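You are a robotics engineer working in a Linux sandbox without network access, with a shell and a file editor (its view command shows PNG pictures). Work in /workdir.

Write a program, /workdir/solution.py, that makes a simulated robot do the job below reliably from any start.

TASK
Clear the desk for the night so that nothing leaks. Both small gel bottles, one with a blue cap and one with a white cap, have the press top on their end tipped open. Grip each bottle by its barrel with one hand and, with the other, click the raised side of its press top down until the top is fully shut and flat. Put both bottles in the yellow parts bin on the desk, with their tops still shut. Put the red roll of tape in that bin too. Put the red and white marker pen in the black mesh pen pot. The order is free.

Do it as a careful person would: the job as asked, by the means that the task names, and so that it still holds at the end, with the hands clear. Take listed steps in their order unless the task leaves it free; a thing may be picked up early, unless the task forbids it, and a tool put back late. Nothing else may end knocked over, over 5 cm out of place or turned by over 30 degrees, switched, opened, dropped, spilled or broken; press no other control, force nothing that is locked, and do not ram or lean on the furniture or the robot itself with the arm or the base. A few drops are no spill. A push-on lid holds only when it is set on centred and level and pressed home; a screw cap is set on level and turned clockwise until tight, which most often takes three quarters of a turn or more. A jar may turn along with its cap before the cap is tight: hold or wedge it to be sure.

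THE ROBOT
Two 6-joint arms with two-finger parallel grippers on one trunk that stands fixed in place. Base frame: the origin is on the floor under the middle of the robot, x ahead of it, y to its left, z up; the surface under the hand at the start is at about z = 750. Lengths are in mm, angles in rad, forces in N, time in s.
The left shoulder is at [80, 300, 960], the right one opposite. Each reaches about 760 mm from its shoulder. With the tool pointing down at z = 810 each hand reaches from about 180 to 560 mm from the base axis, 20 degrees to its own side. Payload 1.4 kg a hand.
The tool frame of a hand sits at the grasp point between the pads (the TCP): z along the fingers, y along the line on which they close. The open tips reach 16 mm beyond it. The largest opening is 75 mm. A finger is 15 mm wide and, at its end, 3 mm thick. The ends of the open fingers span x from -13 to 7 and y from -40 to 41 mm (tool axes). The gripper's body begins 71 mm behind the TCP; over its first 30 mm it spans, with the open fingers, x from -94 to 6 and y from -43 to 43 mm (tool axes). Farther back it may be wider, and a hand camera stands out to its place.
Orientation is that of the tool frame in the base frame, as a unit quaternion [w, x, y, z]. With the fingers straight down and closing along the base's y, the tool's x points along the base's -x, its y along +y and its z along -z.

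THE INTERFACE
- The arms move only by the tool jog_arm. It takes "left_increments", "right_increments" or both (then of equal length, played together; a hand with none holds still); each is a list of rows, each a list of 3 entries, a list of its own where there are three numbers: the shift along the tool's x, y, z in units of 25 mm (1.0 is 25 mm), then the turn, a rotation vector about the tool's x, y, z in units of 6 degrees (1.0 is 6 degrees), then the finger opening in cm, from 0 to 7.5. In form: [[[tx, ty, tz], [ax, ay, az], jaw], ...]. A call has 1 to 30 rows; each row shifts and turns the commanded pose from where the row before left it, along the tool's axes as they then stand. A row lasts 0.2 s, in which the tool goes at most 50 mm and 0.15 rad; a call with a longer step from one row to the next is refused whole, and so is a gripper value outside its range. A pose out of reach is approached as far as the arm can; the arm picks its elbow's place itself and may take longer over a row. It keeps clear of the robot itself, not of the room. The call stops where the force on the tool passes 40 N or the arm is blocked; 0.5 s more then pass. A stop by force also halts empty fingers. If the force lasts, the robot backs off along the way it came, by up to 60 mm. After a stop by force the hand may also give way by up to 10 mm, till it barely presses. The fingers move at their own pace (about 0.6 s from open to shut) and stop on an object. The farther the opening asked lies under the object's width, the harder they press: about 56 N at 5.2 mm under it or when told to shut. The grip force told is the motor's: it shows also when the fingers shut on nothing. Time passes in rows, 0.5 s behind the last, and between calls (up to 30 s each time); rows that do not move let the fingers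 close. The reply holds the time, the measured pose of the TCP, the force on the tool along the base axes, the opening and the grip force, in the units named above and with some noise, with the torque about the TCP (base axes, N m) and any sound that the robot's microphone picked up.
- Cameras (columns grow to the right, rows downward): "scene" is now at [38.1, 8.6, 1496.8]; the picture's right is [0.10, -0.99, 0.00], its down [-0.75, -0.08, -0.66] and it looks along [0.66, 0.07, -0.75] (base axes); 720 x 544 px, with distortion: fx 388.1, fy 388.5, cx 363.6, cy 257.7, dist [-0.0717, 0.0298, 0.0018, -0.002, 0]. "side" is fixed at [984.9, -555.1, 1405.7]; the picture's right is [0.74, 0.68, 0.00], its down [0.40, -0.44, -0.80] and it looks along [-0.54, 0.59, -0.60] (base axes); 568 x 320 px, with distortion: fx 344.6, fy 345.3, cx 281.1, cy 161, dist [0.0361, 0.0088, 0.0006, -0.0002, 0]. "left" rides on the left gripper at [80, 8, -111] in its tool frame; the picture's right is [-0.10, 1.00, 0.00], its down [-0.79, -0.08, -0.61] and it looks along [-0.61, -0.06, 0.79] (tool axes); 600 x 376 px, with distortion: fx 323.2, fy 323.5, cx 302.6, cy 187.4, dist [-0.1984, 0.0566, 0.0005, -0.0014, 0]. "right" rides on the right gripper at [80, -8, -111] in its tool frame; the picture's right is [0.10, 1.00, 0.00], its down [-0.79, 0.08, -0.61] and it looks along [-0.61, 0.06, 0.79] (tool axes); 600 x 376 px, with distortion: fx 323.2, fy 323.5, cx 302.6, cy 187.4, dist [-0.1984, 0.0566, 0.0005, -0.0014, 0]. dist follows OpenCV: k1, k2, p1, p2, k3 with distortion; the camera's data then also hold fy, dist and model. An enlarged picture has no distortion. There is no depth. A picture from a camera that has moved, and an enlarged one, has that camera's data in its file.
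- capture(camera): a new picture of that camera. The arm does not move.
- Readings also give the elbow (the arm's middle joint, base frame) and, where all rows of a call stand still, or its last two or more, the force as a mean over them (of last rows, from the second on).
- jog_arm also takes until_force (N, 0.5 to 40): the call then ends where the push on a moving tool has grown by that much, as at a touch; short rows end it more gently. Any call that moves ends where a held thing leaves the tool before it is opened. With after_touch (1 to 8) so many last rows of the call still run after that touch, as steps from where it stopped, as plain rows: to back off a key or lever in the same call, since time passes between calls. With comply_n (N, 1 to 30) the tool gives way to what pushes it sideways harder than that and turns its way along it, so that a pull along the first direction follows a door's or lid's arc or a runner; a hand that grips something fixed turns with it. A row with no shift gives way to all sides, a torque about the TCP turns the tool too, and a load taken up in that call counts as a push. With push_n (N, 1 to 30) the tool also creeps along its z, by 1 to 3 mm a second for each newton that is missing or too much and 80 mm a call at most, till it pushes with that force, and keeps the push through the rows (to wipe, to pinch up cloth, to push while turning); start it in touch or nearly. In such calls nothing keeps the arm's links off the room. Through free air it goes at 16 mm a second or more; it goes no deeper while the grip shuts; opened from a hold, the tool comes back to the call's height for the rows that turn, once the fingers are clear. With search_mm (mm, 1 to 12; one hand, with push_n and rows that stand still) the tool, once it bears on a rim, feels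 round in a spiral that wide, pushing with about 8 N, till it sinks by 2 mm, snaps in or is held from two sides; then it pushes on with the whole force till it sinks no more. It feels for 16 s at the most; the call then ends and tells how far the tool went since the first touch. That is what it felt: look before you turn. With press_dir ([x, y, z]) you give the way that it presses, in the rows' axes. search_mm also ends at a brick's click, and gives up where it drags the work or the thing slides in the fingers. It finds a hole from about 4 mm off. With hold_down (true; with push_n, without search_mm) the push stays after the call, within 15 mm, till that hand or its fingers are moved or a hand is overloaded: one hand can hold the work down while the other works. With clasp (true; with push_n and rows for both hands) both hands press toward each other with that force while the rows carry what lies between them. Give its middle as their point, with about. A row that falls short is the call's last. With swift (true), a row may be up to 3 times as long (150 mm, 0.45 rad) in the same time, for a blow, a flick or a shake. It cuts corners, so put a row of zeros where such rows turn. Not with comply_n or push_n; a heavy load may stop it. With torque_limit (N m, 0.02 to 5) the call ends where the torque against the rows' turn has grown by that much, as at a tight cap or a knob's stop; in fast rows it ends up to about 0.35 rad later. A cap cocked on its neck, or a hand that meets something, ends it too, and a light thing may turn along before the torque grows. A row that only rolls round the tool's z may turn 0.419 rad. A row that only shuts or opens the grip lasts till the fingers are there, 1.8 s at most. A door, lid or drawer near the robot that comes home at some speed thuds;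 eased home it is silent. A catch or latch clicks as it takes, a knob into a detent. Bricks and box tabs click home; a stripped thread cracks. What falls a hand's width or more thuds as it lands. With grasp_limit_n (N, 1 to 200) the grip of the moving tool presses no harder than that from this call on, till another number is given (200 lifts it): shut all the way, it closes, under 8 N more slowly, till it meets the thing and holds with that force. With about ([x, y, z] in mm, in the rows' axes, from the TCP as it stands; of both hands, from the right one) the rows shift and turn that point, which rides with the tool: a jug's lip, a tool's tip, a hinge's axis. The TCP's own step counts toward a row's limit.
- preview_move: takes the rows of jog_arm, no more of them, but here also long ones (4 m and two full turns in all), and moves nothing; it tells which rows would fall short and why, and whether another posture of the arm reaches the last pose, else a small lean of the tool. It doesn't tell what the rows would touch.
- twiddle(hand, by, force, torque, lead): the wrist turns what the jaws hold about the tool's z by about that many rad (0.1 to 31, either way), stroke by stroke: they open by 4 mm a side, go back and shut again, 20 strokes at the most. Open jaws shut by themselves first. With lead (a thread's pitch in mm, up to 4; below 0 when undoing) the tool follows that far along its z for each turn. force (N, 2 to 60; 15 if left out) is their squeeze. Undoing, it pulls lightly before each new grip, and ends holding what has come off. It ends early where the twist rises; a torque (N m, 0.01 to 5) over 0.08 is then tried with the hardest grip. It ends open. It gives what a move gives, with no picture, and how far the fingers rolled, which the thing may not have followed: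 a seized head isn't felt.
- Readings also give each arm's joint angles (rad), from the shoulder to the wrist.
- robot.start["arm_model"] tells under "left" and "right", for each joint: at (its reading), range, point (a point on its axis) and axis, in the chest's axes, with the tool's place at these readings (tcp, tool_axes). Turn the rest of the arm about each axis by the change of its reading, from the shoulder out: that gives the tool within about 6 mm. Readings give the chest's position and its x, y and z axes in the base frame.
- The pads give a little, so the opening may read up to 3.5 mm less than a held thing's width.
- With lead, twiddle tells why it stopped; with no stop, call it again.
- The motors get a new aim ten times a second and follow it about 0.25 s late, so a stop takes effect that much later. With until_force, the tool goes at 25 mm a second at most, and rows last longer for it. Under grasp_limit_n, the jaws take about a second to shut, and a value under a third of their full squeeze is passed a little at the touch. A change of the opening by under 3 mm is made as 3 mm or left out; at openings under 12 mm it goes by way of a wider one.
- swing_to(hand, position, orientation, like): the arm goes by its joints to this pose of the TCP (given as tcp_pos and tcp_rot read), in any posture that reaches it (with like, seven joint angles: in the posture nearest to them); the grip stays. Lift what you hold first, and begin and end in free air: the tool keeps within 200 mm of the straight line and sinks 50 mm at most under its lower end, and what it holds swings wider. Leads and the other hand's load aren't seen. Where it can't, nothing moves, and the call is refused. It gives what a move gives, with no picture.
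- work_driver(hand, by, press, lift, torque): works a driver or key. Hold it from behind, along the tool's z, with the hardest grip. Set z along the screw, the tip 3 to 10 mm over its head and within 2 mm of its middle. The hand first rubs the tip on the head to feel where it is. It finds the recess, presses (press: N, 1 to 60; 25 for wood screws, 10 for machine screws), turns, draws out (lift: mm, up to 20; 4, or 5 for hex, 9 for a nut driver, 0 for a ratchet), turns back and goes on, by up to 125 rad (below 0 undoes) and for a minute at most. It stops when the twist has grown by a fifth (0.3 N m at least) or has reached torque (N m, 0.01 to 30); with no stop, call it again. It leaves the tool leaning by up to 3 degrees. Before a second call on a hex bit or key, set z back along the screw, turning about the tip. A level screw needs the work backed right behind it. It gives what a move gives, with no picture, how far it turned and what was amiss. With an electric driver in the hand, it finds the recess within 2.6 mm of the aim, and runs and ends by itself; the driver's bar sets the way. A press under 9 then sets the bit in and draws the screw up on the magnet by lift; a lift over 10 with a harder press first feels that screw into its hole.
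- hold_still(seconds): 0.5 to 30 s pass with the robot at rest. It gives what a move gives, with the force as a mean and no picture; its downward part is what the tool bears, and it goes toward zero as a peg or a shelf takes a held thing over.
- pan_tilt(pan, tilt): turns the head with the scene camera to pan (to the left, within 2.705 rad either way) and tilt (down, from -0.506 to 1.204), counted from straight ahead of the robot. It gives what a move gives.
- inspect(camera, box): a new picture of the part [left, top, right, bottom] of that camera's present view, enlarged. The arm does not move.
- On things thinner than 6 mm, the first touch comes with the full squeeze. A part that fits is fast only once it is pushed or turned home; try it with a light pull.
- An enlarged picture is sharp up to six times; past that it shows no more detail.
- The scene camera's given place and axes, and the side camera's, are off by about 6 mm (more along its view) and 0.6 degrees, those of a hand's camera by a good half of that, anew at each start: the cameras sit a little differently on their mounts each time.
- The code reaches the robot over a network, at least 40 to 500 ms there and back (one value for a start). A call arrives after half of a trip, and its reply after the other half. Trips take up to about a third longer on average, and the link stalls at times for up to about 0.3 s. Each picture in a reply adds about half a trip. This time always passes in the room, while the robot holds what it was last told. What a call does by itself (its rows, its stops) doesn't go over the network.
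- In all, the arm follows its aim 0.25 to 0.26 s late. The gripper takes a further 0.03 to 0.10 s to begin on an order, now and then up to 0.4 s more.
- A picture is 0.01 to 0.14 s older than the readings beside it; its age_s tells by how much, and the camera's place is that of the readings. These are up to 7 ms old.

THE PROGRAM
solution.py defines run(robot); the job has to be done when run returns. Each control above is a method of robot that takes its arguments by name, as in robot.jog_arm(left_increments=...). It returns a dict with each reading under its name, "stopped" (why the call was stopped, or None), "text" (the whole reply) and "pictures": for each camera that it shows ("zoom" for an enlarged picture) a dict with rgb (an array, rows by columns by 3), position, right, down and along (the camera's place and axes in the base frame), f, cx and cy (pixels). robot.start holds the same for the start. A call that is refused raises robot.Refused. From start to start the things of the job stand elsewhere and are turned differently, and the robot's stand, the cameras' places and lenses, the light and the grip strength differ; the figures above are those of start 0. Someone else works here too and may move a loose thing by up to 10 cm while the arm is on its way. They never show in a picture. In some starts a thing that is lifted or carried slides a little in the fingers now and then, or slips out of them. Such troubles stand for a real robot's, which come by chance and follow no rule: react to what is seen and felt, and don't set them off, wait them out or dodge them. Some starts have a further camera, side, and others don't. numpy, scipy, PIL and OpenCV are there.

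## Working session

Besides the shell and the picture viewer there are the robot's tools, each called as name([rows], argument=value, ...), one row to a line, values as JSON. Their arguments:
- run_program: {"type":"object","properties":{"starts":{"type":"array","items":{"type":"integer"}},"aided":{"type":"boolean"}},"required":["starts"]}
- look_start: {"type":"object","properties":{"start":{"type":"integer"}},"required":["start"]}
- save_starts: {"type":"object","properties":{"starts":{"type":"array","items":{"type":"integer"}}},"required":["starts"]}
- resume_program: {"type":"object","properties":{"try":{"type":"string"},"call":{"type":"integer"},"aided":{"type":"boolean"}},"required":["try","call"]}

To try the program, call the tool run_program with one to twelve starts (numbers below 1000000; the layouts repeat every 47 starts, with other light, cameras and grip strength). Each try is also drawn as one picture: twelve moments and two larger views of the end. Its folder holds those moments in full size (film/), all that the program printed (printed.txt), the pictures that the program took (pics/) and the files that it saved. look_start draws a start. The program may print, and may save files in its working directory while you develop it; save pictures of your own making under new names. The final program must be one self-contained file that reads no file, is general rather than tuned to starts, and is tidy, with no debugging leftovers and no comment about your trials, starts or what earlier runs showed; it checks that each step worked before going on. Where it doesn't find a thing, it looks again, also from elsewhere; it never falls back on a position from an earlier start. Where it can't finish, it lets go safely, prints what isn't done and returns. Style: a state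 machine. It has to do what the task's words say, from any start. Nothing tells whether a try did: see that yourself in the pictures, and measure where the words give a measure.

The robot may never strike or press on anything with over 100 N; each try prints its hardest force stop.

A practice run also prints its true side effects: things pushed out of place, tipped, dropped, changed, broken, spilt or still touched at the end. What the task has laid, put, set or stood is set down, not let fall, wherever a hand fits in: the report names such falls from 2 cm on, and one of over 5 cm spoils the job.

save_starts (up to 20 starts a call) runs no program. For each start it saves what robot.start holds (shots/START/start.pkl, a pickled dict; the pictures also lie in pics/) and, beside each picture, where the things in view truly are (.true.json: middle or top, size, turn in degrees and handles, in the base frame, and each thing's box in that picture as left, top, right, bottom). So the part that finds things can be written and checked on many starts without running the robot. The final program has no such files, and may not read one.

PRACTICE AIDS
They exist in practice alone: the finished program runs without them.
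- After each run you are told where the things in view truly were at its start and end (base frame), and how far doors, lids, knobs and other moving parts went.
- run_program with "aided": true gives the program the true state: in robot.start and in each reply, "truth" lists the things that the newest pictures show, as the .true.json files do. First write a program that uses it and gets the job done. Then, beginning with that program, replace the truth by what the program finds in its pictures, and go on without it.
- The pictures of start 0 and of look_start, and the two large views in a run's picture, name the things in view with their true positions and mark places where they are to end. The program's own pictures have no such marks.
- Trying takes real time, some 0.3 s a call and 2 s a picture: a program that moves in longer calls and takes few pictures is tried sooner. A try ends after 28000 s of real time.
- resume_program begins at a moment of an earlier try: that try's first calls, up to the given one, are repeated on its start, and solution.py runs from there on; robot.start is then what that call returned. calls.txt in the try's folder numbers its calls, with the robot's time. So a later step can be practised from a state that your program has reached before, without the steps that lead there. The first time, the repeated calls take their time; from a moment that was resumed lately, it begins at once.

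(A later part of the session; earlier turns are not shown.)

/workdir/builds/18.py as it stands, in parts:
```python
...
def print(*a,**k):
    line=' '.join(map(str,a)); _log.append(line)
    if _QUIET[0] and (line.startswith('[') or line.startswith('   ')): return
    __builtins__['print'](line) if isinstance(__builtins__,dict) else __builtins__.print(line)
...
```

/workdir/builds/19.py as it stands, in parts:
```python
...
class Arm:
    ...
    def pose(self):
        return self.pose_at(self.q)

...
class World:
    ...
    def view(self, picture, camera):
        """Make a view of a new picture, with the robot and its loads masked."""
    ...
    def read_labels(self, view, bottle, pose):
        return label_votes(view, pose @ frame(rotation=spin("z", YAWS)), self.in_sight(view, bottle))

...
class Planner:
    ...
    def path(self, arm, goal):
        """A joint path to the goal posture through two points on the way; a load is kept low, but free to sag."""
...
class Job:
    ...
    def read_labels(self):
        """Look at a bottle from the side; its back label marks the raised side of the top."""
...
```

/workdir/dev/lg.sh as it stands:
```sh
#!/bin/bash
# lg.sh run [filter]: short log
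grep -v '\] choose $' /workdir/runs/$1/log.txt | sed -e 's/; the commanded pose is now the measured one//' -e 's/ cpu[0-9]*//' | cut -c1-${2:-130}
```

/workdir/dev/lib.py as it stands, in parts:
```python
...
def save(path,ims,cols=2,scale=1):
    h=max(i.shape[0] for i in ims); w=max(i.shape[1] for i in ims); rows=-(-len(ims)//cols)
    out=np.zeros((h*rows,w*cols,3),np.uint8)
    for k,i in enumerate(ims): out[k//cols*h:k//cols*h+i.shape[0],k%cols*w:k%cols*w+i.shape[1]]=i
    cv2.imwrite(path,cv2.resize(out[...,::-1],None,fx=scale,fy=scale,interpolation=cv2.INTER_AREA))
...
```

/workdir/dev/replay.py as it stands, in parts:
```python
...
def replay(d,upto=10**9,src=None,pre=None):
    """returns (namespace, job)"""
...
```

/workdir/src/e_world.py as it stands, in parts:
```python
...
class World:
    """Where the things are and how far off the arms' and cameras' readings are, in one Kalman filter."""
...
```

View /workdir/view/s174.png

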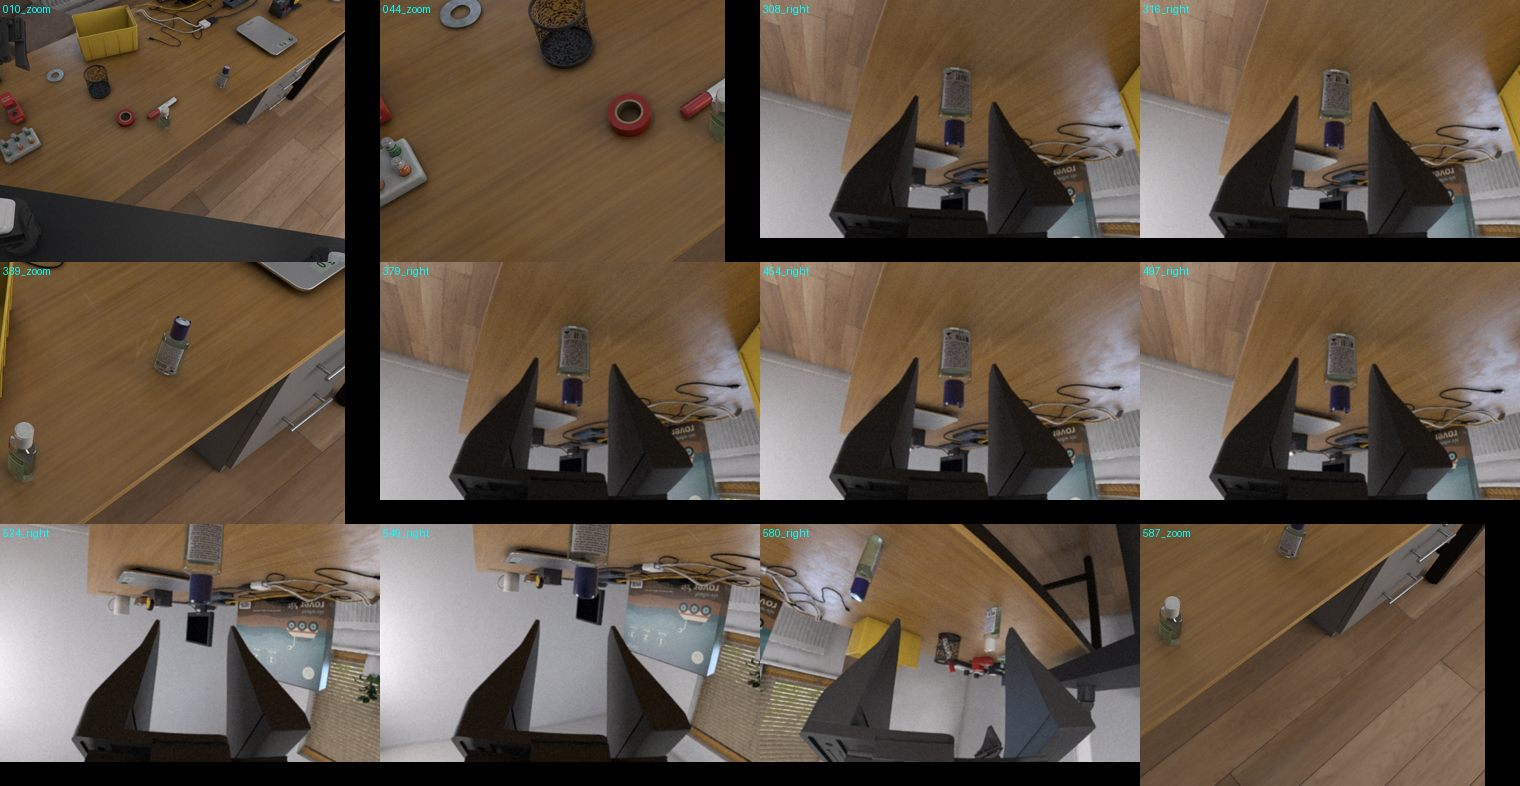

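```bash
cd /workdir
cat src/e_world.py
```

```text
# -------------------------------------------------------------- world model

ARM_SLOTS = {"left": slice(0, 15), "right": slice(15, 30)}
SCENE_SLOT = slice(30, 36)
ERRORS = SCENE_SLOT.stop
ARM_DOUBT = np.array([0.014, 0.016, 0.022, 0.04, 0.04, 0.055, 1.5, 1.5, 2.0])
ARM_DRIFT = np.array([0.0007, 0.001, 0.0015, 0.002, 0.002, 0.003, 0.3, 0.3, 0.4])
MOUNT_DOUBT = np.array([2.5, 2.5, 4.0, 0.008, 0.006, 0.006])
MODEL_DOUBT = {"bottle": 0.6, "tape": 0.6, "marker": 0.7, "pot": 1.2, "bin": 2.0}
WIDTH = {"bottle": 23.0, "tape": 62.0, "marker": 60.0, "pot": 80.0, "bin": 160.0}
SWEEP_STEP = {"bottle": 3.0, "tape": 4.0, "marker": 4.0, "pot": 3.5, "bin": 8.0}
EDGE_ROOM = {"bottle": 12.0, "tape": 20.0, "marker": 35.0, "pot": 25.0, "bin": 40.0}
BRINK = 25.0
SURPRISE = 25.0
CLEARLY = 0.6
MOST_PRESSES = 4
YAWS = np.radians(np.arange(0, 360, 10))
DESK_SAMPLES = block(np.arange(380, 760, 12), np.arange(-60, 330, 12), [DESK])
WORK_AREA = np.array([650.0, 0.0, DESK]), 490.0


def resting(kind, yaw, place, lying=False, ground=DESK):
    """Pose(s) at rest; a bottle that has fallen over is taken to lie on its front."""
    height = ground + np.where(lying, LYING_HEIGHT, REST_HEIGHT[kind])
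    return frame(place * np.array([1, 1, 0]) + np.multiply.outer(height, UP),
                 spin("z", yaw) @ spin("x", np.multiply(lying, np.pi / 2)))


def is_lying(kind, pose):
    return bool(kind == "bottle" and pose[2, 2] < 0.7)


class Thing:
    """One of the things that the task names."""

    def __init__(self, name, slot):
        self.name, self.kind, self.slot = name, name.split()[-1], slot
        self.pose = self.home = self.inside = self.hold = self.grip = None
        self.held = self.seen = self.missed = self.doubted = self.touched = self.shut = False
        self.votes = np.zeros(len(YAWS))
        self.missed_at, self.failed_grips, self.failed_at, self.read_from, self.stops = [], [], [], [], []
        self.handled = self.readings = self.searches = self.false_alarms = 0

    @property
    def lying(self):
        return is_lying(self.kind, self.pose)

    @property
    def is_container(self):
        return self.kind in MOUTHS

    @property
    def to_press(self):
        """Whether it is a bottle whose top is open and has not yet resisted too often."""
        return self.kind == "bottle" and not self.shut and len(self.failed_at) < MOST_PRESSES

    @property
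    def is_flat(self):
        return self.kind in ("tape", "marker") or self.lying

    @property
    def is_round(self):
        """Whether its outline stays the same when it is turned on the desk."""
        return self.kind not in ("marker", "bin") and not self.lying

    def parts_at(self, pose):
        """The parts by whose outlines it is known; for a lying bottle the cap is not enough."""
        return OUTLINES[self.name] + WHOLE_BOTTLE * is_lying(self.kind, pose)

    def postures(self):
        """The ways in which it may rest; a bottle that was found before may have fallen over since."""
        postures = [resting(self.kind, YAWS if self.kind in ("marker", "bin") else np.zeros(1), 0)]
        if self.kind == "bottle" and self.home is not None:
            postures.append(resting(self.kind, YAWS, 0, True))
        return np.concatenate(postures)

    def misses(self, pose):
        """How often a hand has found nothing at about this pose."""
        return sum(np.linalg.norm(pose[:3, 3] - place) < 20 for place in self.missed_at)

    def vote(self, votes):
        """Add evidence on how a bottle is turned, and turn its pose to where most of it points."""
        self.votes = self.votes + votes
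        best = self.votes.argmax()
        self.votes = np.roll(self.votes, -best)
        self.pose = self.pose @ frame(rotation=spin("z", YAWS[best]))

    def certainty(self, apart=1.0):
        """By how much a bottle's turn leads all turns that differ from it by over that angle."""
        return self.votes[0] - self.votes[np.abs(wrap(YAWS)) > apart].max()


class World:
    """Where the things are and how far off the arms' and cameras' readings are, in one Kalman filter."""

    def __init__(self, robot):
        self.errors = np.zeros(ERRORS)
        self.arms = {side: Arm(robot, side, self.errors[slot]) for side, slot in ARM_SLOTS.items()}
        self.arms["left"].other, self.arms["right"].other = self.arms["right"], self.arms["left"]
        self.things = {name: Thing(name, slice(ERRORS + 3 * i, ERRORS + 3 * i + 3)) for i, name in enumerate(OUTLINES)}
        doubt = [ARM_DOUBT, MOUNT_DOUBT] * 2 + [2 * MOUNT_DOUBT, np.ones(3 * len(OUTLINES))]
        self.covariance = np.diag(np.concatenate(doubt) ** 2)
        self.clutter = np.full(MAP_CELLS, ROOMY + 60)
        self.inland = np.zeros(MAP_CELLS)
        self.wood_tints = defaultdict(lambda: np.tile(WOOD_TINT, (15, 1)))
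        self.rng = np.random.default_rng(0)

    def standing(self):
        return [thing for thing in self.things.values() if thing.pose is not None and not thing.held]

    def on_desk(self):
        return [thing for thing in self.standing() if not thing.inside]

    def put(self, thing, pose, doubt, turn_doubt):
        """Give a thing a new pose, taking along what lies in it, and trust it by so much less."""
        for other in self.things.values():
            if other.inside is thing and other.pose is not None and thing.pose is not None:
                self.put(other, pose @ inverse(thing.pose) @ other.pose, doubt, turn_doubt)
        thing.pose = pose
        self.covariance[thing.slot, thing.slot] += np.diag([doubt, doubt, turn_doubt]) ** 2

    def set_down(self, thing, pose, container):
        """Note that a thing was let go at this pose."""
        thing.held, thing.inside = False, container
        if not (container and container.kind == "pot"):
            ground = CONTAINER_FLOOR if container else DESK
            pose = resting(thing.kind, yaw_of(pose), pose[:3, 3], is_lying(thing.kind, pose), ground)
        self.put(thing, pose, 8.0 if container else 3.0, 0.05)

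    @staticmethod
    def lose(thing):
        thing.pose = thing.inside = None
        thing.held, thing.searches = False, 0

    def doubt_arm(self, arm, doubt):
        slot = ARM_SLOTS[arm.side]
        self.covariance[slot, slot][:9, :9] += np.diag(doubt ** 2)

    def forget(self, arm):
        """Give up what is known of an arm's errors, and trust the places of the things less."""
        slot = ARM_SLOTS[arm.side]
        self.errors[slot] = self.covariance[slot] = self.covariance[:, slot] = 0
        self.covariance[slot, slot] = np.diag(np.r_[ARM_DOUBT, MOUNT_DOUBT] ** 2)
        for thing in self.standing():
            self.put(thing, thing.pose, 4.0, 0.02)

    def agreement(self):
        """How many more things on the desk the last view has shown than missed."""
        return sum(int(thing.seen) - int(thing.missed) for thing in self.on_desk())

    # ---- the desk

    def settle(self, view):
        """Note where the things belong, how far the desk reaches round them, and what is clutter on it.

        The desk surely spans the ground between the things; toward the robot it goes on as far as its edge.
        """
        if not self.standing():
            return
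        for thing in self.standing():
            thing.home = thing.pose
        rest = view.without([carry(thing.pose, 1.15 * corners_of(thing.kind)) for thing in self.standing()])
        feet = np.vstack([moved_balls(thing.pose, BALLS[thing.kind])[:, :3] for thing in self.standing()])
        normals, offsets = desk_edges(rest, feet)
        if len(offsets):
            starts = [tool_pose(arm.side, arm.first_read) for arm in self.arms.values()]
            start = min(starts, key=lambda pose: distance_from(feet.mean(0), pose))
            feet = np.vstack([feet, 0.7 * feet, start[:3, 3] + discs((80, 0))])
        spanned = np.zeros(MAP_CELLS, np.uint8)
        cv2.fillConvexPoly(spanned, cv2.convexHull(np.stack(map_cells(feet)[::-1], 1).astype(np.int32)), 1)
        from_edge = (map_points()[..., :2] @ normals.T - offsets).min(-1, initial=np.inf)
        self.inland = np.minimum(map_distance(spanned) - map_distance(1 - spanned), from_edge - BRINK)
        self.clutter = map_distance(1 - clutter_cells(rest))

    def off_desk(self, kind, poses):
        return barrier(EDGE_ROOM[kind] - self.inland[map_cells(poses[..., :3, 3])], 5)

    # ---- cameras

    def camera_pose(self, view, errors):
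        if view.camera == "scene":
            return view.read @ nudged(np.eye(4), errors[SCENE_SLOT])
        arm, errors = self.arms[view.camera], errors[ARM_SLOTS[view.camera]]
        true, read = tool_pose(arm.side, np.array([view.joints + errors[:6], view.joints]))
        return shifted(true, arm.base_shift(errors)) @ inverse(read) @ view.read @ nudged(np.eye(4), errors[9:])

    def prepare(self, view):
        """Place the view's camera as well as is known, and find how it depends on the errors."""
        view.pose = self.camera_pose(view, self.errors)
        view.slopes = np.zeros((6, len(self.covariance)))
        for i in range(ERRORS)[ARM_SLOTS.get(view.camera, SCENE_SLOT)]:
            nearby = self.camera_pose(view, self.errors + 1e-5 * np.eye(ERRORS)[i])
            view.slopes[:, i] = twist_between(view.pose, nearby) / 1e-5

    def view(self, picture, camera):
        """Make a view of a new picture, with the robot and its loads masked."""
        view = View(picture, camera, self.arms[camera].read if camera in self.arms else None)
        self.prepare(view)
        for side, arm in self.arms.items():
            grow = 2.0 if side == camera else 9.0
            for sign in (1, -1):
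                for profile in zip(FINGER_PROFILE, FINGER_PROFILE[1:]):
                    view.cover(carry(arm.pose, finger(sign, arm.width, profile, grow)))
            view.cover(carry(arm.pose, block((4, -94), (-70, 70), (-48, -100))))
            if side != camera:
                for *centre, radius in arm.balls(arm.q, arm.width):
                    view.cover(centre + discs((radius + grow, 0), count=10) @ view.pose[:3, :3].T)
            if arm.load:
                view.cover(carry(arm.pose @ arm.load.grip, corners_of(arm.load.kind)))
        self.wood_tints[camera] = np.vstack([self.wood_tints[camera], view.wood_tints(DESK_SAMPLES)])
        view.sort_colours(np.median(self.wood_tints[camera], 0))
        return view

    def hand_view(self, arm):
        """The lens of a hand's camera at the place where the hand is now."""
        view = copy.copy(arm.lens)
        view.joints, view.read = arm.read, tool_pose(arm.side, arm.read) @ arm.mount
        view.pose = self.camera_pose(view, self.errors)
        return view

    def apparent(self, view, point, slot=None):
        """How the pose at which something at a point shows depends on the filter's state."""
        shift, turn = view.slopes[:3], view.slopes[3:]
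        slopes = -np.vstack([shift + np.cross(turn.T, point - view.pose[:3, 3]).T, turn])
        if slot:
            slopes[[0, 1, 5], slot] = np.eye(3)
        return slopes

    def hidden(self, thing, points, ways):
        """Whether other things stand in the way, looking from each of a thing's points."""
        rays = points[:, None] + ways[:, None] * np.arange(6, 400, 5)[:, None]
        balls = np.c_[rays.reshape(-1, 3), np.zeros(rays[..., 0].size)]
        hidden = np.zeros(len(points), bool)
        for other in self.standing():
            if other is not thing:
                hidden |= distance_to(PRISMS[other.kind], other.pose, balls).reshape(len(points), -1).min(1) < 2
        return hidden

    def in_sight(self, view, thing):
        """A test of which of a thing's points are hidden neither by the robot nor by other things."""
        return lambda points, pixels: (view.shows(pixels) & (view.depth(points) > 40)
                                       & ~self.hidden(thing, points, unit(view.pose[:3, 3] - points)))

    # ---- measuring

    def align(self, view):
        """Search for the change of the filter's state that lays all outlines together onto a view."""
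        values, vectors = np.linalg.eigh(self.covariance)
        spread, outlines, drifts = vectors * np.sqrt(np.maximum(values, 0)), [], []
        for thing in self.standing():
            spots, normals, colours = outline(view, thing.parts_at(thing.pose), thing.pose, 20)
            points, step = carry(thing.pose, spots), SWEEP_STEP[thing.kind]
            keep = ((np.abs(view.project(points) / view.size - 0.5) < 0.6).all(1) & (view.depth(points) > 50)
                    & ~self.hidden(thing, points, unit(view.pose[:3, 3] - points)))
            if keep.mean() > 0.25:
                twists = (self.apparent(view, thing.pose[:3, 3], thing.slot) @ spread).T[:, None]
                moves = twists[..., :3] + np.cross(twists[..., 3:], points[keep] - thing.pose[:3, 3])
                outlines.append((points[keep], moves, step * normals[keep] @ view.pose[:3, :2].T, colours[keep]))
                drift = view.project(points[keep] + moves / 100) - view.project(points[keep])
                drifts.append(100 * drift.reshape(len(spread), -1) / view.scale(points[0]) / step / keep.sum() ** 0.5)
        if max((np.linalg.norm(drift) for drift in drifts), default=0) < 0.8:
            return np.zeros(len(spread))
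        ways = np.linalg.svd(np.hstack(drifts), full_matrices=False)[0][:, :8]

        def cost(x):
            amounts = 1.4 * ndtri(x)
            total = 0.015 * (amounts ** 2).sum(1)
            for points, moves, across, colours in outlines:
                tried = points + np.tensordot(amounts @ ways.T, moves, 1)
                total -= sum(outline_score(view, tried, band * across, colours) for band in (0.8, 2.5)) / 2
            return total
        best = search(cost, [(0.001, 0.999)] * ways.shape[1], self.rng, 3000, 11, 8)[0][0]
        return spread @ ways @ (1.4 * ndtri(best))

    def measure(self, view, thing, expected, start, covariance):
        """Fit a thing's outline; the fit also gets its slopes and the doubt in the model."""
        slopes = self.apparent(view, expected[:3, 3], thing.slot)
        ray = expected[:3, 3] - view.pose[:3, 3]
        doubt = np.diag(np.repeat([MODEL_DOUBT[thing.kind], 0.025], 3) ** 2)
        doubt[:3, :3] += (0.015 + 2.5 / WIDTH[thing.kind] / view.scale(expected[:3, 3])) ** 2 * np.outer(ray, ray)
        leeway = slopes @ covariance @ slopes.T + 2 * doubt
        fit = Fit(view, thing.parts_at(expected), expected, start, leeway, self.in_sight(view, thing),
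                  SWEEP_STEP[thing.kind] + 2)
        if fit.quality > 0:
            if thing.kind != "bin":
                axis = expected[:3, 0 if thing.kind == "marker" else 2]
                doubt[3:, 3:] += 100 * np.outer(axis, axis)
            fit.slopes, fit.noise = slopes, fit.noise + doubt
        return fit

    def measure_fingers(self, view):
        """Fit the outline of a hand's own fingertips, which tells how its camera is mounted."""
        arm = self.arms[view.camera]
        pose = arm.pose_at(view.joints + arm.offsets)
        slopes = self.apparent(view, pose[:3, 3])
        slopes[:, ARM_SLOTS[arm.side]][:, :9] = 0
        doubt = np.diag(np.repeat([0.6, 0.03], 3) ** 2)
        bare = copy.copy(view)
        bare.open = np.ones_like(view.open)
        parts = [(finger(sign, arm.width, ends), "dark")
                 for sign in (1, -1) for ends in zip(FINGER_ENDS, FINGER_ENDS[1:])]
        fit = Fit(bare, parts, pose, pose, slopes @ self.covariance @ slopes.T + doubt / 4,
                  lambda points, pixels: carry(inverse(pose), points)[:, 2] > FINGER_ENDS[-1][0] + 4, 6.0)
        if fit.quality > 0:
            fit.slopes, fit.noise = slopes, fit.noise + doubt
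        return fit

    def weigh(self, fits):
        """The correction that the fits ask for and the covariance after it, leaving out those that disagree."""
        fits = dict(fits)
        while fits:
            slopes = np.vstack([fit.slopes for fit in fits.values()])
            twists = np.concatenate([fit.twist for fit in fits.values()])
            noise = block_diag(*[fit.noise for fit in fits.values()])
            weight = np.linalg.inv(slopes @ self.covariance @ slopes.T + noise)
            pull = weight @ twists
            blocks = [slice(i, i + 6) for i in range(0, len(pull), 6)]
            surprise = [pull[i] @ np.linalg.solve(weight[i, i], pull[i]) for i in blocks]
            if max(surprise) < SURPRISE:
                spread = self.covariance @ slopes.T
                return fits, spread @ pull, self.covariance - spread @ weight @ spread.T
            del fits[list(fits)[int(np.argmax(surprise))]]
        return fits, np.zeros(len(self.covariance)), self.covariance

    def correct(self, view, correction, covariance):
        self.errors += correction[:ERRORS]
        self.covariance = (covariance + covariance.T) / 2
        for thing in self.standing():
            x, y, yaw = correction[thing.slot]
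            thing.pose = nudged(thing.pose, np.array([x, y, 0, 0, 0, 0 if thing.is_round else yaw]))
        self.prepare(view)

    def observe(self, view, fingers=False):
        """Update all that a view shows; each thing is marked as seen, missed or neither."""
        if view.camera in self.arms:
            self.doubt_arm(self.arms[view.camera], ARM_DRIFT)
        self.prepare(view)
        own = {"fingers": self.measure_fingers(view)} if fingers else {}
        correction, fits, used = self.align(view), {}, {}
        for _ in range(2):
            for thing in self.standing():
                if thing not in used:
                    start = nudged(thing.pose, self.apparent(view, thing.pose[:3, 3], thing.slot) @ correction)
                    fits[thing] = self.measure(view, thing, thing.pose, start, self.covariance)
            used, correction, covariance = self.weigh({key: fit for key, fit in {**own, **fits}.items() if fit.matches})
        self.correct(view, correction, covariance)
        for thing in self.things.values():
            thing.seen = thing in used
            thing.missed = thing in fits and not thing.seen and fits[thing].telling
            if thing.seen and thing.kind == "bottle" and not thing.lying:
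                thing.vote(self.read_labels(view, thing, thing.pose))
        return fits, used

    def read_labels(self, view, bottle, pose):
        return label_votes(view, pose @ frame(rotation=spin("z", YAWS)), self.in_sight(view, bottle))

    def find(self, view, thing, centre, radius):
        """Search a view for a thing whose place is in doubt; tells whether it is there."""
        covariance = self.covariance.copy()
        covariance[thing.slot, thing.slot] += np.diag([8.0, 8.0, 0.2]) ** 2
        best, best_merit = None, 0.0
        self.prepare(view)
        view = view.without([carry(other.pose, points) for other in self.standing() for points, _ in
                             other.parts_at(other.pose) if other is not thing and not other.is_container])
        for score, pose in sweep(view, thing.parts_at, thing.postures(), centre, radius, SWEEP_STEP[thing.kind])[:6]:
            if thing.misses(pose) > 1 and thing.searches < 2 and not thing.is_container:
                continue
            fit = self.measure(view, thing, pose, pose, covariance)
            labels = self.read_labels(view, thing, fit.pose).max() if thing.kind == "bottle" else 0.0
            merit = score + fit.quality + 2 * labels
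            clear = fit.quality + max(labels, 0) / 2 > CLEARLY and fit.quality > 0.3 and fit.share > 0.5
            if clear and merit > best_merit:
                best, best_merit = (pose, fit), merit
        if best is None:
            return False
        self.put(thing, best[0], 30.0, 0.3)
        self.correct(view, *self.weigh({thing: best[1]})[1:])
        thing.votes, thing.readings = np.zeros(len(YAWS)), 0
        container = self.things["bin"]
        if not thing.is_container and container.pose is not None and (
                np.abs((inverse(container.pose) @ thing.pose)[:2, 3]) < MOUTHS["bin"].max(0)[:2]).all():
            self.set_down(thing, thing.pose, container)
        return True

    @staticmethod
    def glimpse(view, thing, container):
        """Whether a patch of the thing's colour shows in the mouth of a container."""
        outside = view.without([carry(container.pose, MOUTHS[container.kind])])
        pixels = ((view.open - outside.open) * view.colours[OUTLINES[thing.name][0][1]] > 0.6).sum()
        return pixels > 80 * view.scale(container.pose[:3, 3]) ** 2
```

```bash
cd /workdir && cp -r src dev/src_v11 && ./mk.sh && cat dev/replay.py | head -40 && grep -n -A30 "^def sweep" src/d_vision.py
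```

```text
built builds/20.py
# replay a recorded try offline: python3 dev/replay.py runs/NNN_startS [own]  (own: use the try's own source)
import sys,pickle,glob,os,numpy as np,cv2
def load(d):
    f=open(glob.glob(d+'/**/rec.pkl',recursive=True)[0],'rb'); out=[]; pics=sorted(glob.glob(d+'/pics/*.png'),key=lambda p:int(os.path.basename(p).split('_')[0])); pics=[p for p in pics if '/000_' not in p]
    while 1:
        try: name,kw,rep=pickle.load(f)
        except EOFError: return out
        if isinstance(rep,dict) and rep.get('pictures'):
            for k,p in rep['pictures'].items(): p['file']=d+'/pics/000_%s.png'%k if name=='start' else pics.pop(0); p['rgb']=cv2.imread(p['file'])[...,::-1].copy()
        out.append((name,kw,rep))
class End(BaseException): pass
class Replay:
    replay=1
    class Refused(Exception): pass
    def __init__(s,d,upto=10**9): s.log=load(d); s.start=s.log[0][2]; s.i=0; s.upto=upto
    def __getattr__(s,name):
        def call(**kw):
            s.i+=1
            if s.i>=len(s.log) or s.i>s.upto: raise End('end at %d'%s.i)
            n,k,rep=s.log[s.i]
            if n!=name: raise End('diverged at %d: %s, was %s'%(s.i,name,n))
            if isinstance(rep,str): raise s.Refused(rep)
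            return rep
        return call
def replay(d,upto=10**9,src=None,pre=None):
    """returns (namespace, job)"""
    ns={}
    if src: exec(compile(open(src).read(),src,'exec'),ns)
    else:
        for f in sorted(glob.glob('/workdir/src/*.py'))+['/workdir/dev/hook.py']: exec(compile(open(f).read(),f,'exec'),ns)
    init=ns['Job'].__init__
    def keep(self,r): init(self,r); ns['job']=self
    ns['Job'].__init__=keep
    if pre: pre(ns)
    try: ns['run'](Replay(d,upto))
    except End as e: print(e)
    return ns,ns['job']
if __name__=='__main__': replay(sys.argv[1],src=sys.argv[2] if len(sys.argv)>2 else None)
264:def sweep(view, parts_at, postures, centre, radius, step):
265-    """Slide a model, in each of its postures, over the desk; returns (score, pose), best first."""
266-    tiles = int(np.ceil(2 * radius / (140.0 if view.camera == "scene" else 70.0)))
267-    tile = 2 * radius / tiles
268-    cells = np.linspace(-tile / 2, tile / 2, int(tile / step) + 2)
269-    shifts = block(cells, cells, [0])
270-    middles = (np.arange(tiles) - (tiles - 1) / 2) * tile
271-    found = []
272-    for middle in block(centre[0] + middles, centre[1] + middles, [0]):
273-        best = (0.0, None)
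274-        for pose in shifted(np.array(postures), middle):
275-            parts = parts_at(pose)
276-            keys = carry(pose, parts[0][0]).mean(0) + shifts
277-            pixels = view.project(keys)
278-            ahead = view.depth(keys) > 70
279-            if not (ahead & view.shows(pixels) & (view.sample(view.colours[parts[0][1]], pixels, 0) > 0.3)).any():
280-                continue
281-            spots, normals, colours = outline(view, parts, pose, 28)
282-            spots, across = carry(pose, spots), 0.8 * step * normals @ view.pose[:3, :2].T
283-            tried = shifts[ahead]
284-            for some in (slice(0, None, 5), slice(None)):
285-                score = outline_score(view, spots[some] + tried[:, None], across[some], colours[some])
286-                tried = tried[np.argsort(-score)[:80]]
287-            if score.max() > best[0]:
288-                best = (score.max(), shifted(pose, tried[0]))
289-        if best[1] is not None:
290-            found.append(best)
291-    return sorted(found, key=lambda item: -item[0])
292-
293-
294-def label_votes(view, poses, in_sight):
```

run_program(starts=[174], aided=true)

```text
start 174: the program ran to its end; ended at 600 s after 395 calls; force stops 0; side effects: none; picture: runs/049_start174/film.png
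truly, at the start (base frame, mm): hand gel bottle middle [663.0, -167.0, 794.0], turned 67.0 degrees; blue press top middle [663.0, -167.0, 850.0], turned to 20.0 degrees (shut 0.0, open 20.0); parts bin middle [826.0, 315.0, 812.0], turned -154.0 degrees; nearly empty gel bottle middle [455.0, 28.0, 794.0], turned -127.0 degrees; white press top middle [455.0, 28.0, 850.0], turned to 20.0 degrees (shut 0.0, open 20.0); insulating tape middle [461.0, 161.0, 759.0], turned 88.0 degrees; marker pen middle [525.0, 41.0, 759.0], turned 138.0 degrees; pen pot middle [573.0, 284.0, 799.0], turned -154.0 degrees; rechargeable battery middle [324.0, 436.0, 778.0], turned 140.0 degrees; rechargeable battery middle [349.0, 461.0, 778.0], turned 29.0 degrees; rechargeable battery middle [298.0, 461.0, 778.0], turned 103.0 degrees; rechargeable battery middle [324.0, 486.0, 778.0], turned -8.0 degrees; battery rack middle [311.0, 474.0, 761.0], turned -45.0 degrees; test button middle [407.0, 527.0, 786.0], slid to -0.0 (shut 0.0, open 2.0); rechargeable battery middle [273.0, 486.0, 778.0], turned 66.0 degrees; battery tester middle [429.0, 549.0, 779.0], turned -45.0 degrees
truly, at the end (base frame, mm): hand gel bottle middle [817.0, 316.0, 798.0], turned 154.0 degrees; blue press top middle [817.0, 316.0, 854.0], turned to 0.0 degrees (shut 0.0, open 20.0); parts bin middle [810.0, 325.0, 812.0], turned -129.0 degrees; nearly empty gel bottle middle [772.0, 398.0, 798.0], turned -161.0 degrees; white press top middle [772.0, 398.0, 854.0], turned to 0.0 degrees (shut 0.0, open 20.0); insulating tape middle [755.0, 346.0, 763.0], turned 107.0 degrees; marker pen middle [579.0, 284.0, 821.0], turned 71.0 degrees; pen pot middle [573.0, 284.0, 799.0], turned -154.0 degrees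; rechargeable battery middle [324.0, 436.0, 778.0], turned 140.0 degrees; rechargeable battery middle [349.0, 461.0, 778.0], turned 29.0 degrees; rechargeable battery middle [298.0, 461.0, 778.0], turned 103.0 degrees; rechargeable battery middle [324.0, 486.0, 778.0], turned -8.0 degrees; test button middle [407.0, 527.0, 786.0], slid to -0.0 (shut 0.0, open 2.0); battery tester lid middle [443.0, 563.0, 806.0], turned to -0.0 degrees (shut 0.0, open 125.0); rechargeable battery middle [273.0, 486.0, 778.0], turned 66.0 degrees; rechargeable battery middle [298.0, 512.0, 778.0], turned -45.0 degrees
truly, parts that move: blue press top turns from 0 (shut) to 20 (open) degrees: 20 at the start, -0 to 20 on the way, 0 at the end; white press top turns from 0 (shut) to 20 (open) degrees: 20 at the start, -0 to 20 on the way, 0 at the end; test button slides from 0 (shut) to 2 (open) mm: -0 at the start, -0 to -0 on the way, -0 at the end; battery tester lid turns from 0 (shut) to 125 (open) degrees: -0 at the start, -0 to -0 on the way, -0 at the end
calls 395 pictures 50 clock 599.7
```

```bash
cd /workdir && ./dev/lg.sh 049_start174 150 | head -6; cat > dev/ph1.py <<'E'
import sys; sys.path.insert(0,'/workdir/dev')
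import replay as R, cv2, os, numpy as np
old=R.load
def load(d):
    out=old(d)
    for n,k,rep in out[:12]:
        if isinstance(rep,dict) and rep.get('pictures'):
            for p in rep['pictures'].values():
                f='/workdir/runs/048_start174/pics/'+os.path.basename(p['file'])
                if os.path.exists(f): p['rgb']=cv2.imread(f)[...,::-1].copy()
    return out
R.load=load
def pre(ns):
    W=ns['World']; m=W.measure; f=W.find
    def find(self,view,thing,c,r):
        def meas(s,v,t,e,st,cov):
            fit=m(s,v,t,e,st,cov)
            lab=s.read_labels(v,t,fit.pose).max() if t.kind=='bottle' else 0
            print('  ',t.name,e[:2,3].round(),'q%.2f share %.2f lab %.2f'%(fit.quality,fit.share,lab)); return fit
        W.measure=meas
        try: ok=f(self,view,thing,c,r)
        finally: W.measure=m
        print(thing.name,view.camera,ok,None if thing.pose is None else thing.pose[:2,3].round()); return ok
    W.find=find
R.replay('runs/049_start174',upto=11,pre=pre)
E
OMP_NUM_THREADS=1 python3 dev/ph1.py 2>&1 | grep -v -E "^   (bin|pot|tape)" | cut -c1-140; grep -n -B2 -A22 "^OUTLINES" src/*.py | cut -d- -f2- | cut -c1-150; sed -n 294,332p src/d_vision.py
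```

```text
[0-9 t9] survey bl:? wh:-0,-2/127(0.00) ta:1,-2 ma:1,-4/-1 po:-0,-1 bi:-0,-1/1
[9-18 t41] calibrate bl:3,-15/-67(0.00) wh:-2,-2/7(0.53) ta:-2,-2 ma:-2,-4/-1 po:-3,-1 bi:-4,-1/1
[18-26 t64] calibrate bl:1,-13/-67(0.00) wh:-2,-2/7(0.66) ta:-2,-1 ma:-3,-3/-1 po:-2,-1 bi:-4,-1/1
[26-27 t64] review bl:-2,-2/3(0.04) wh:-3,-1/7(0.73) ta:-3,-0 ma:-4,-2/-1 po:-3,-0 bi:-5,-2/0
[27-28 t64] read_labels bl:-3,-3/13(0.24) wh:-3,-1/7(0.73) ta:-3,-0 ma:-4,-2/-1 po:-3,-0 bi:-4,-1/1
[28-28 t64] choose Slide left rim bin cost 197 at [821.8 314.1] -> [692.6 115.4]
bin scene True [835. 319.]
pot scene True [574. 284.]
tape scene True [462. 160.]
   marker [526.  39.] q0.75 share 1.00 lab 0.00
   marker [467. 101.] q0.34 share 1.00 lab 0.00
   marker [358. 459.] q0.30 share 1.00 lab 0.00
   marker [ 701. -191.] q0.34 share 1.00 lab 0.00
   marker [580. 478.] q0.17 share 1.00 lab 0.00
   marker [440.  93.] q0.20 share 1.00 lab 0.00
marker scene True [526.  38.]
   blue bottle [ 666. -171.] q0.25 share 1.00 lab 0.03
   blue bottle [1077. -213.] q0.56 share 0.49 lab -0.10
   blue bottle [1104. -183.] q0.00 share 0.40 lab -0.04
   blue bottle [506. 276.] q0.00 share 1.00 lab -0.07
   blue bottle [1083. -463.] q0.20 share 1.00 lab -0.02
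   blue bottle [ 958. -124.] q0.33 share 1.00 lab -0.09
blue bottle scene False None
   white bottle [458.  25.] q0.87 share 0.62 lab 0.00
   white bottle [ 506. -267.] q0.13 share 1.00 lab 0.01
   white bottle [ 601. -156.] q0.71 share 1.00 lab -0.08
   white bottle [541. 439.] q0.60 share 1.00 lab -0.07
   white bottle [ 705. -427.] q0.45 share 1.00 lab 0.10
   white bottle [750. 421.] q0.41 share 1.00 lab 0.18
white bottle scene True [455.  28.]
[0-9 t9 cpu9] survey bl:? wh:-0,-0/127(0.00) ta:1,-0 ma:1,-2/-1 po:0,1 bi:1,1/1
[9-12 t23 cpu0] calibrate bl:? wh:-0,-0/127(0.00) ta:1,-0 ma:1,-2/-1 po:0,1 bi:1,1/1
calls 12 pictures 3 clock 22.8
end at 12
136-BARREL = discs((17, -44.5), (19, -41), (19, 18), (15, 24)) * [1, 12.5 / 19, 1]
137-WHOLE_BOTTLE = [(BARREL, "pale"), (discs((CAP_RADIUS, 20), (CAP_RADIUS, CAP_TOP)), "pale")]
src/d_vision.py:138:OUTLINES = {
139-    "blue bottle": [(CAP, "blue")],
140-    "white bottle": [(CAP, "white")],
141-    "tape": [(discs((31, -9.5), (31, 9.5)), "red")],
142-    "marker": [(rod((9, 20), (9, 62), (7, 67.5)), "red"), (rod((8.5, -59), (8.5, 17)), "white"),
143-               (rod((8.5, -67.5), (8.5, -59)), "red")],
144-    "pot": [(discs((40, -49), (40, -43)), "mesh"), (discs((40, 45), (40, 49)), "mesh")],
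145-    "bin": [(bin_wall(((66 * s, 69 * s), (-114, 114)), ((70 * s, 73 * s), (-117, 117), [62.5])), "yellow")
146-            for s in (1, -1)]
147-    + [(bin_wall(((-69, 69), (111, 114)), ((-73, 73), (114, 117), [62.5])), "yellow"),
148-       (bin_wall(((-69, 69), (-111, -114)), ((-71, 71), (-112, -115), [3])), "yellow"),
149-       (block((-69, 69), (-114, 114), (-62.5, -58)), "yellow")],
150-}
151-MOUTHS = {"bin": block((-68, 68), (-110, 110), (0, 62.5)), "pot": discs((38, 20), (52, 90))}
152-LABELS = {"front label": label(-1, 46, -32, 15), "back label": label(1, 54, -35, 18)}
153-FINGER_ENDS = ((14.5, -4, 1.7), (0, -16.4, 4.7), (-24, -32.4, 11))
154-
155-
156-def outline(view, parts, pose, most=90):
157-    """Points of the parts' outlines in their own frame, outward directions in the picture, and colours."""
158-    hulls = []
159-    for points, colour in parts:
160-        pixels = view.project(carry(pose, points)).astype(np.float32)
def label_votes(view, poses, in_sight):
    """How well the two labels show where each pose of a bottle would put them."""
    votes = np.zeros(len(poses))
    for colour, (points, normals) in LABELS.items():
        points = carry(poses, points)
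        facing = (normals @ np.swapaxes(poses[:, :3, :3], 1, 2) * unit(view.pose[:3, 3] - points)).sum(-1)
        pixels = view.project(points)
        seen = in_sight(points.reshape(-1, 3), pixels.reshape(-1, 2)).reshape(facing.shape)
        votes += (np.maximum(facing, 0) * seen * (2 * view.sample(view.colours[colour], pixels) - 1)).mean(1)
    return votes * ramp(view.scale(poses[0, :3, 3]), 0.3, 1.2)


def desk_edges(view, feet):
    """Inward normals and offsets of the straight lines before all feet along which the desk's warm colour begins."""
    points = map_points()
    pixels = view.project(points)
    red, _, blue = (view.sample(channel, pixels) for channel in view.channels)
    slopes = np.stack(np.gradient(cv2.GaussianBlur(np.log(red / blue), (0, 0), 1.0)), -1)
    shown = cv2.erode(view.shows(pixels).astype(np.uint8), np.ones((5, 5))) > 0
    shown &= np.linalg.norm(points[..., :2] - MIDDLE, axis=-1) < 420
    lines = []
    for angle in np.radians(np.arange(-80, 81)):
        normal = np.array([np.cos(angle), np.sin(angle)])
        strips = np.maximum(np.rint(points[shown, :2] @ normal / MAP_CELL), 0).astype(int)
        steps = np.bincount(strips, np.clip(slopes[shown] @ normal / 0.03, -1, 1)) / np.bincount(strips).clip(100)
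        offsets = MAP_CELL * np.flatnonzero(steps > 0.6)
        lines += [[*normal, offset] for offset in offsets if 0 < offset < (feet[:, :2] @ normal).min()]
    lines = np.reshape(lines, (-1, 3))
    return lines[:, :2], lines[:, 2]


def clutter_cells(view):
    """The cells of the map that show something other than wood, or a thin, dark lead."""
    pixels = view.project(map_points())
    light = view.sample(view.channels[0], pixels)
    dark = light < 0.72 * median_filter(light, 9)
    odd = view.shows(pixels) & (dark | (view.sample(view.colours["wood"], pixels) < 0.3))
    _, patches, sizes, _ = cv2.connectedComponentsWithStats(odd.astype(np.uint8))
    return (odd & (sizes[patches, cv2.CC_STAT_AREA] > 12)).astype(np.uint8)
```

```bash
cd /workdir && cat runs/048_start174/pics/045_zoom.json | tr -d ' \n' | cut -c1-400; echo; cat > dev/ph2.py <<'E'
# feed the pictures of a hook-free try to the job, moves being faked: ph2.py runs/X n
import sys,glob,json,os,pickle; sys.path.insert(0,'/workdir/dev')
import cv2, numpy as np
d=sys.argv[1]; ns={}
for f in sorted(glob.glob('/workdir/src/*.py')): exec(compile(open(f).read(),f,'exec'),ns)
import replay as R
start=R.load('runs/049_start174')[0][2]
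files=[f for f in sorted(glob.glob(d+'/pics/*.png')) if '/000_' not in f][:int(sys.argv[2])]
class Rob:
    Refused=ValueError
    def pan_tilt(s,**k): pass
Rob.start=start
Job,Arm=ns['Job'],ns['Arm']
job=Job(Rob()); w=job.world
def parked(arm): arm.read=ns['joints_for'](arm.side,ns['park_pose'](arm))
Arm.relax=Arm.follow=lambda s,*a: None
Job.park=lambda s,arm: parked(arm); Job.look_round=lambda s,*a: None; Job.look_from=lambda s,*a,**k: None
def picture(s,camera,points=None):
    f=files.pop(0); p=json.load(open(f[:-3]+'json')); p['rgb']=cv2.imread(f)[...,::-1].copy()
    cam='scene' if p['position'][2]>1400 else camera
    if (p['position'][2]>1400)!=(camera=='scene'): print('DIVERGED',f,camera); sys.exit()
    if cam!='scene':
        a=w.arms[cam]; a.read=ns['joints_for'](cam,ns['View'](p,cam).read@ns['inverse'](a.mount))
    print('   pic',os.path.basename(f),cam); return w.view(p,cam)
Job.picture=picture
for a in job.arms: parked(a)
show=lambda: ' '.join('%s:%s%s'%(t.name[:2],'?' if t.pose is None else t.pose[:2,3].round().astype(int),'s' if t.seen else 'M' if t.missed else '') for t in job.things)
ob=ns['World'].observe; fi=ns['World'].find
def observe(s,v,**k):
    r=ob(s,v,**k); print('     ',show()); return r
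def find(s,v,t,c,r):
    ok=fi(s,v,t,c,r); print('      find',t.name,ok,show()); return ok
ns['World'].observe=observe; ns['World'].find=find
st=job.survey
while files:
    print(st.__name__); st=st()
E
OMP_NUM_THREADS=1 python3 dev/ph2.py runs/048_start174 18 2>&1 | cut -c1-150 | tail -56
```

```text
{"position":[29.4,11.3,1491.7],"right":[0.1474,-0.9891,0.0],"down":[-0.8032,-0.1197,-0.5835],"along":[0.5771,0.086,-0.8121],"f":1396.1,"cx":-54.7,"cy":315.7,"age_s":0.087}

survey
   pic 002_scene.png scene
   pic 010_zoom.png scene
      find bin True bl:? wh:? ta:? ma:? po:? bi:[835 317]
      find pot True bl:? wh:? ta:? ma:? po:[573 283] bi:[827 314]
      find tape True bl:? wh:? ta:[462 160] ma:? po:[573 283] bi:[826 314]
      find marker True bl:? wh:? ta:[462 160] ma:[526  38] po:[573 283] bi:[826 315]
      find blue bottle False bl:? wh:? ta:[462 160] ma:[526  38] po:[573 283] bi:[826 315]
      find white bottle True bl:? wh:[455  26] ta:[462 160] ma:[526  38] po:[573 283] bi:[826 314]
calibrate
   pic 014_left.png left
      bl:? wh:[457  26]s ta:[465 160]s ma:[529  38]s po:[576 284]s bi:[830 316]s
      find blue bottle True bl:[425 223] wh:[457  26]s ta:[465 160]s ma:[529  37]s po:[576 283]s bi:[830 315]s
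   pic 019_left.png left
      bl:[423 225]M wh:[455  30] ta:[463 163]s ma:[527  41]s po:[573 287] bi:[825 319]
   pic 023_left.png left
      bl:[422 226]M wh:[455  30] ta:[463 163]s ma:[527  42]s po:[572 287] bi:[824 320]
   pic 028_left.png left
      bl:[424 224]M wh:[454  28]s ta:[462 161]s ma:[524  39]s po:[573 284]s bi:[824 313]s
      bl:[419 225]M wh:[453  30] ta:[458 163]s ma:[521  42]s po:[568 286]s bi:[812 316]
calibrate
   pic 035_right.png right
      bl:[420 225] wh:[455  30]s ta:[459 163]s ma:[523  42]s po:[568 286]s bi:[813 318]
   pic 039_right.png right
      bl:[420 225]M wh:[454  30]s ta:[459 163]s ma:[523  42]s po:[568 286]s bi:[813 317]s
      bl:[419 225] wh:[452  29] ta:[458 162] ma:[521  41]s po:[568 285] bi:[813 315]
review
   pic 043_zoom.png scene
      bl:[419 225]M wh:[452  29]s ta:[458 162]s ma:[521  41]s po:[568 285]s bi:[814 315]s
   pic 044_zoom.png scene
      bl:[419 225]M wh:[452  30]s ta:[458 162]s ma:[521  41]s po:[568 285]s bi:[813 315]
   pic 045_zoom.png scene
      bl:[419 225] wh:[452  30]s ta:[458 162] ma:[521  41]s po:[568 285] bi:[813 315]
      find blue bottle False bl:[419 225] wh:[452  30]s ta:[458 162] ma:[521  41]s po:[568 285] bi:[813 315]
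choose
search
   pic 046_zoom.png scene
      bl:? wh:[452  30]s ta:[458 162]s ma:[521  41]s po:[568 285]s bi:[813 315]
      find blue bottle False bl:? wh:[452  30]s ta:[458 162]s ma:[521  41]s po:[568 285]s bi:[813 315]
   pic 047_zoom.png scene
      bl:? wh:[451  30]s ta:[458 162] ma:[521  41]s po:[568 285] bi:[813 315]
      find blue bottle False bl:? wh:[451  30]s ta:[458 162] ma:[521  41]s po:[568 285] bi:[813 315]
   pic 049_zoom.png scene
      bl:? wh:[451  30]s ta:[458 162]s ma:[521  41]s po:[568 285]s bi:[812 315]
      find blue bottle False bl:? wh:[451  30]s ta:[458 162]s ma:[521  41]s po:[568 285]s bi:[812 315]
   pic 050_zoom.png scene
      bl:? wh:[451  30]s ta:[458 162] ma:[521  41]s po:[567 285] bi:[812 315]
      find blue bottle False bl:? wh:[451  30]s ta:[458 162] ma:[521  41]s po:[567 285] bi:[812 315]
DIVERGED runs/048_start174/pics/052_zoom.png left
```

```bash
cd /workdir && sed -n '/def sort_colours/,/^    def [a-z_]*(/p' src/d_vision.py | head -50; sed -n '/^class Fit/,/^def sweep/p' src/d_vision.py
```

```text
    def sort_colours(self, wood_tint):
        """Undo the colour cast by which the wood has this tint, and map the colours of the things."""
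        smooth = self.rgb * (WOOD_TINT / wood_tint).astype(np.float32)
        red, green, blue = self.channels = cv2.split(smooth)
        hsv = cv2.cvtColor(smooth, cv2.COLOR_RGB2HSV)
        hue, sat, val = (hsv[..., 0] + 60) % 360 - 60, hsv[..., 1], hsv[..., 2]
        wood = ramp(hue, 10, 17) * ramp(hue, 50, 42) * ramp(sat, 0.14, 0.24) * ramp(val, 0.08, 0.13)
        wood_red, wood_green, wood_blue, wood_sat = (np.average(image, weights=wood + 1e-6)
                                                     for image in (red, green, blue, sat))
        greener, bluer = np.log(green / red * wood_red / wood_green), np.log(blue / green * wood_green / wood_blue)
        self.colours = {
            "wood": wood,
            "red": ramp(hue, 20, 10) * ramp(hue, -40, -25) * ramp(sat, 0.25, 0.42) * ramp(val, 0.08, 0.14),
            "yellow": ramp(sat * hue / 60, 0.34, 0.46) * ramp(hue, 33, 38) * ramp(hue, 70, 60) * ramp(val, 0.1, 0.16),
            "blue": ramp(blue / green, 0.92, 1.2) * ramp(red / blue, 1.7, 1.3) * ramp(green, 0.45, 0.3),
            "white": ramp(sat, 0.36, 0.2) * ramp(val, 0.22, 0.32),
            "pale": np.maximum(ramp(sat / wood_sat, 0.85, 0.6), ramp(hue, 50, 65)),
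            "dark": ramp(sat, 0.45, 0.25) * ramp(val, 0.36, 0.26),
            "mesh": ramp(val * sat / (wood_red - wood_blue + 1e-3), 0.72, 0.22) * ramp(val, 0.42, 0.3),
            "front label": ramp(greener - 0.45 * bluer, 0.14, 0.26),
            "back label": ramp(bluer - greener, 0.03, 0.17) * ramp(greener, -0.05, 0.05),
        }

    def depth(self, points):
class Fit:
    """A model's outline fitted to a picture.

    twist is the measured change from the expected pose and noise its covariance. share tells how
    much of the outline is in sight, quality how much of that lies on an edge of the right colour,
    and blended how much of it is lost against a background of the same colour.
    """

    def __init__(self, view, parts, expected, start, leeway, in_sight, slack=5.0):
        self.pose, self.quality, self.share, self.blended = start, 0.0, 0.0, 0.0
        scale = view.scale(start[:3, 3])
        stiffness = np.linalg.inv(leeway)
        twist = twist_between(expected, start)
        for reach in np.maximum(np.array([1, 0.6, 0.35, 0.2]) * slack * scale, 2.5):
            spots, normals, colours = outline(view, parts, self.pose)
            points = carry(self.pose, spots)
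            pixels = view.project(points)
            offset, contrast, amount = nearest_edges(view, pixels, normals, colours, int(reach + 0.5))
            seen = in_sight(points, pixels)
            edges = pixels + normals * offset[:, None]
            trust = np.where(seen & (contrast > 0.25) & view.shows(edges), np.minimum(contrast, 0.7) / 0.7, 0)
            self.share = seen.mean()
            self.blended = (seen & (contrast <= 0.25) & (amount > 0.6)).sum() / max(seen.sum(), 1)
            if np.count_nonzero(trust) < 8:
                return
            for _ in range(3):
                points = carry(self.pose, spots)
                pixels = view.project(points)
                error = ((edges - pixels) * normals).sum(1)
                drift = view.project(points[:, None] + 0.1 * np.eye(3)) - pixels[:, None]
                slope = (drift * normals[:, None]).sum(-1) / 0.1
                slope = np.c_[slope, np.cross(points - self.pose[:3, 3], slope)]
                weight = trust / (1 + (error / max(reach / 3, 0.6 * scale)) ** 2)
                weight = weight * 25 / len(spots) / max(0.7, 0.3 * scale) ** 2
                information, pull = (slope.T * weight) @ slope, (slope.T * weight) @ (error + slope @ twist)
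                twist = np.linalg.solve(information + stiffness, pull)
                self.pose = nudged(expected, twist)
        self.quality = ((trust > 0) & (np.abs(error) < max(1.3, 1.3 * scale))).sum() / seen.sum()
        vague = np.diag(np.repeat([1 / 200 ** 2, 1 / 2 ** 2], 3))
        self.noise = np.linalg.inv(information + vague)
        self.twist = self.noise @ (pull + vague @ twist)

    @property
    def matches(self):
        return self.share > 0.25 and self.quality > max(0.3, min(0.5, 0.75 - self.blended))

    @property
    def telling(self):
        """Whether the picture could have confirmed the model."""
        return self.share > 0.55 and (self.matches or self.quality + self.blended < 0.65)


def outline_score(view, points, across, colours):
    """For sets of outline points, how clearly their colours end there; across leads from a point to the outside."""
    inner, outer = view.project(points - across), view.project(points + across)
    seen = view.shows(inner) & view.shows(outer)
    contrast = np.zeros(seen.shape)
    for colour in set(colours):
        i, image = colours == colour, view.colours[colour]
        contrast[:, i] = view.sample(image, inner[:, i], 0) - view.sample(image, outer[:, i], 0)
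    return (contrast * seen).sum(1) / (0.8 * seen.sum(1) + 0.2 * seen.shape[1])


def sweep(view, parts_at, postures, centre, radius, step):
```

```bash
cd /workdir && python3 - <<'E'
from PIL import Image, ImageDraw
names=['049_zoom','050_zoom','052_zoom','053_zoom','058_zoom','059_zoom','063_zoom','066_zoom','070_zoom','071_zoom','075_zoom','076_zoom','080_zoom','083_zoom','137_zoom','140_zoom']
W,H=320,240
im=Image.new('RGB',(4*W,4*H))
for i,n in enumerate(names):
    a=Image.open(f'runs/048_start174/pics/{n}.png').convert('RGB'); a.thumbnail((W,H)); im.paste(a,((i%4)*W,(i//4)*H)); ImageDraw.Draw(im).text(((i%4)*W+3,(i//4)*H+3),n,fill='cyan')
im.save('view/s174b.png')
E
```

```text
(no output)
```

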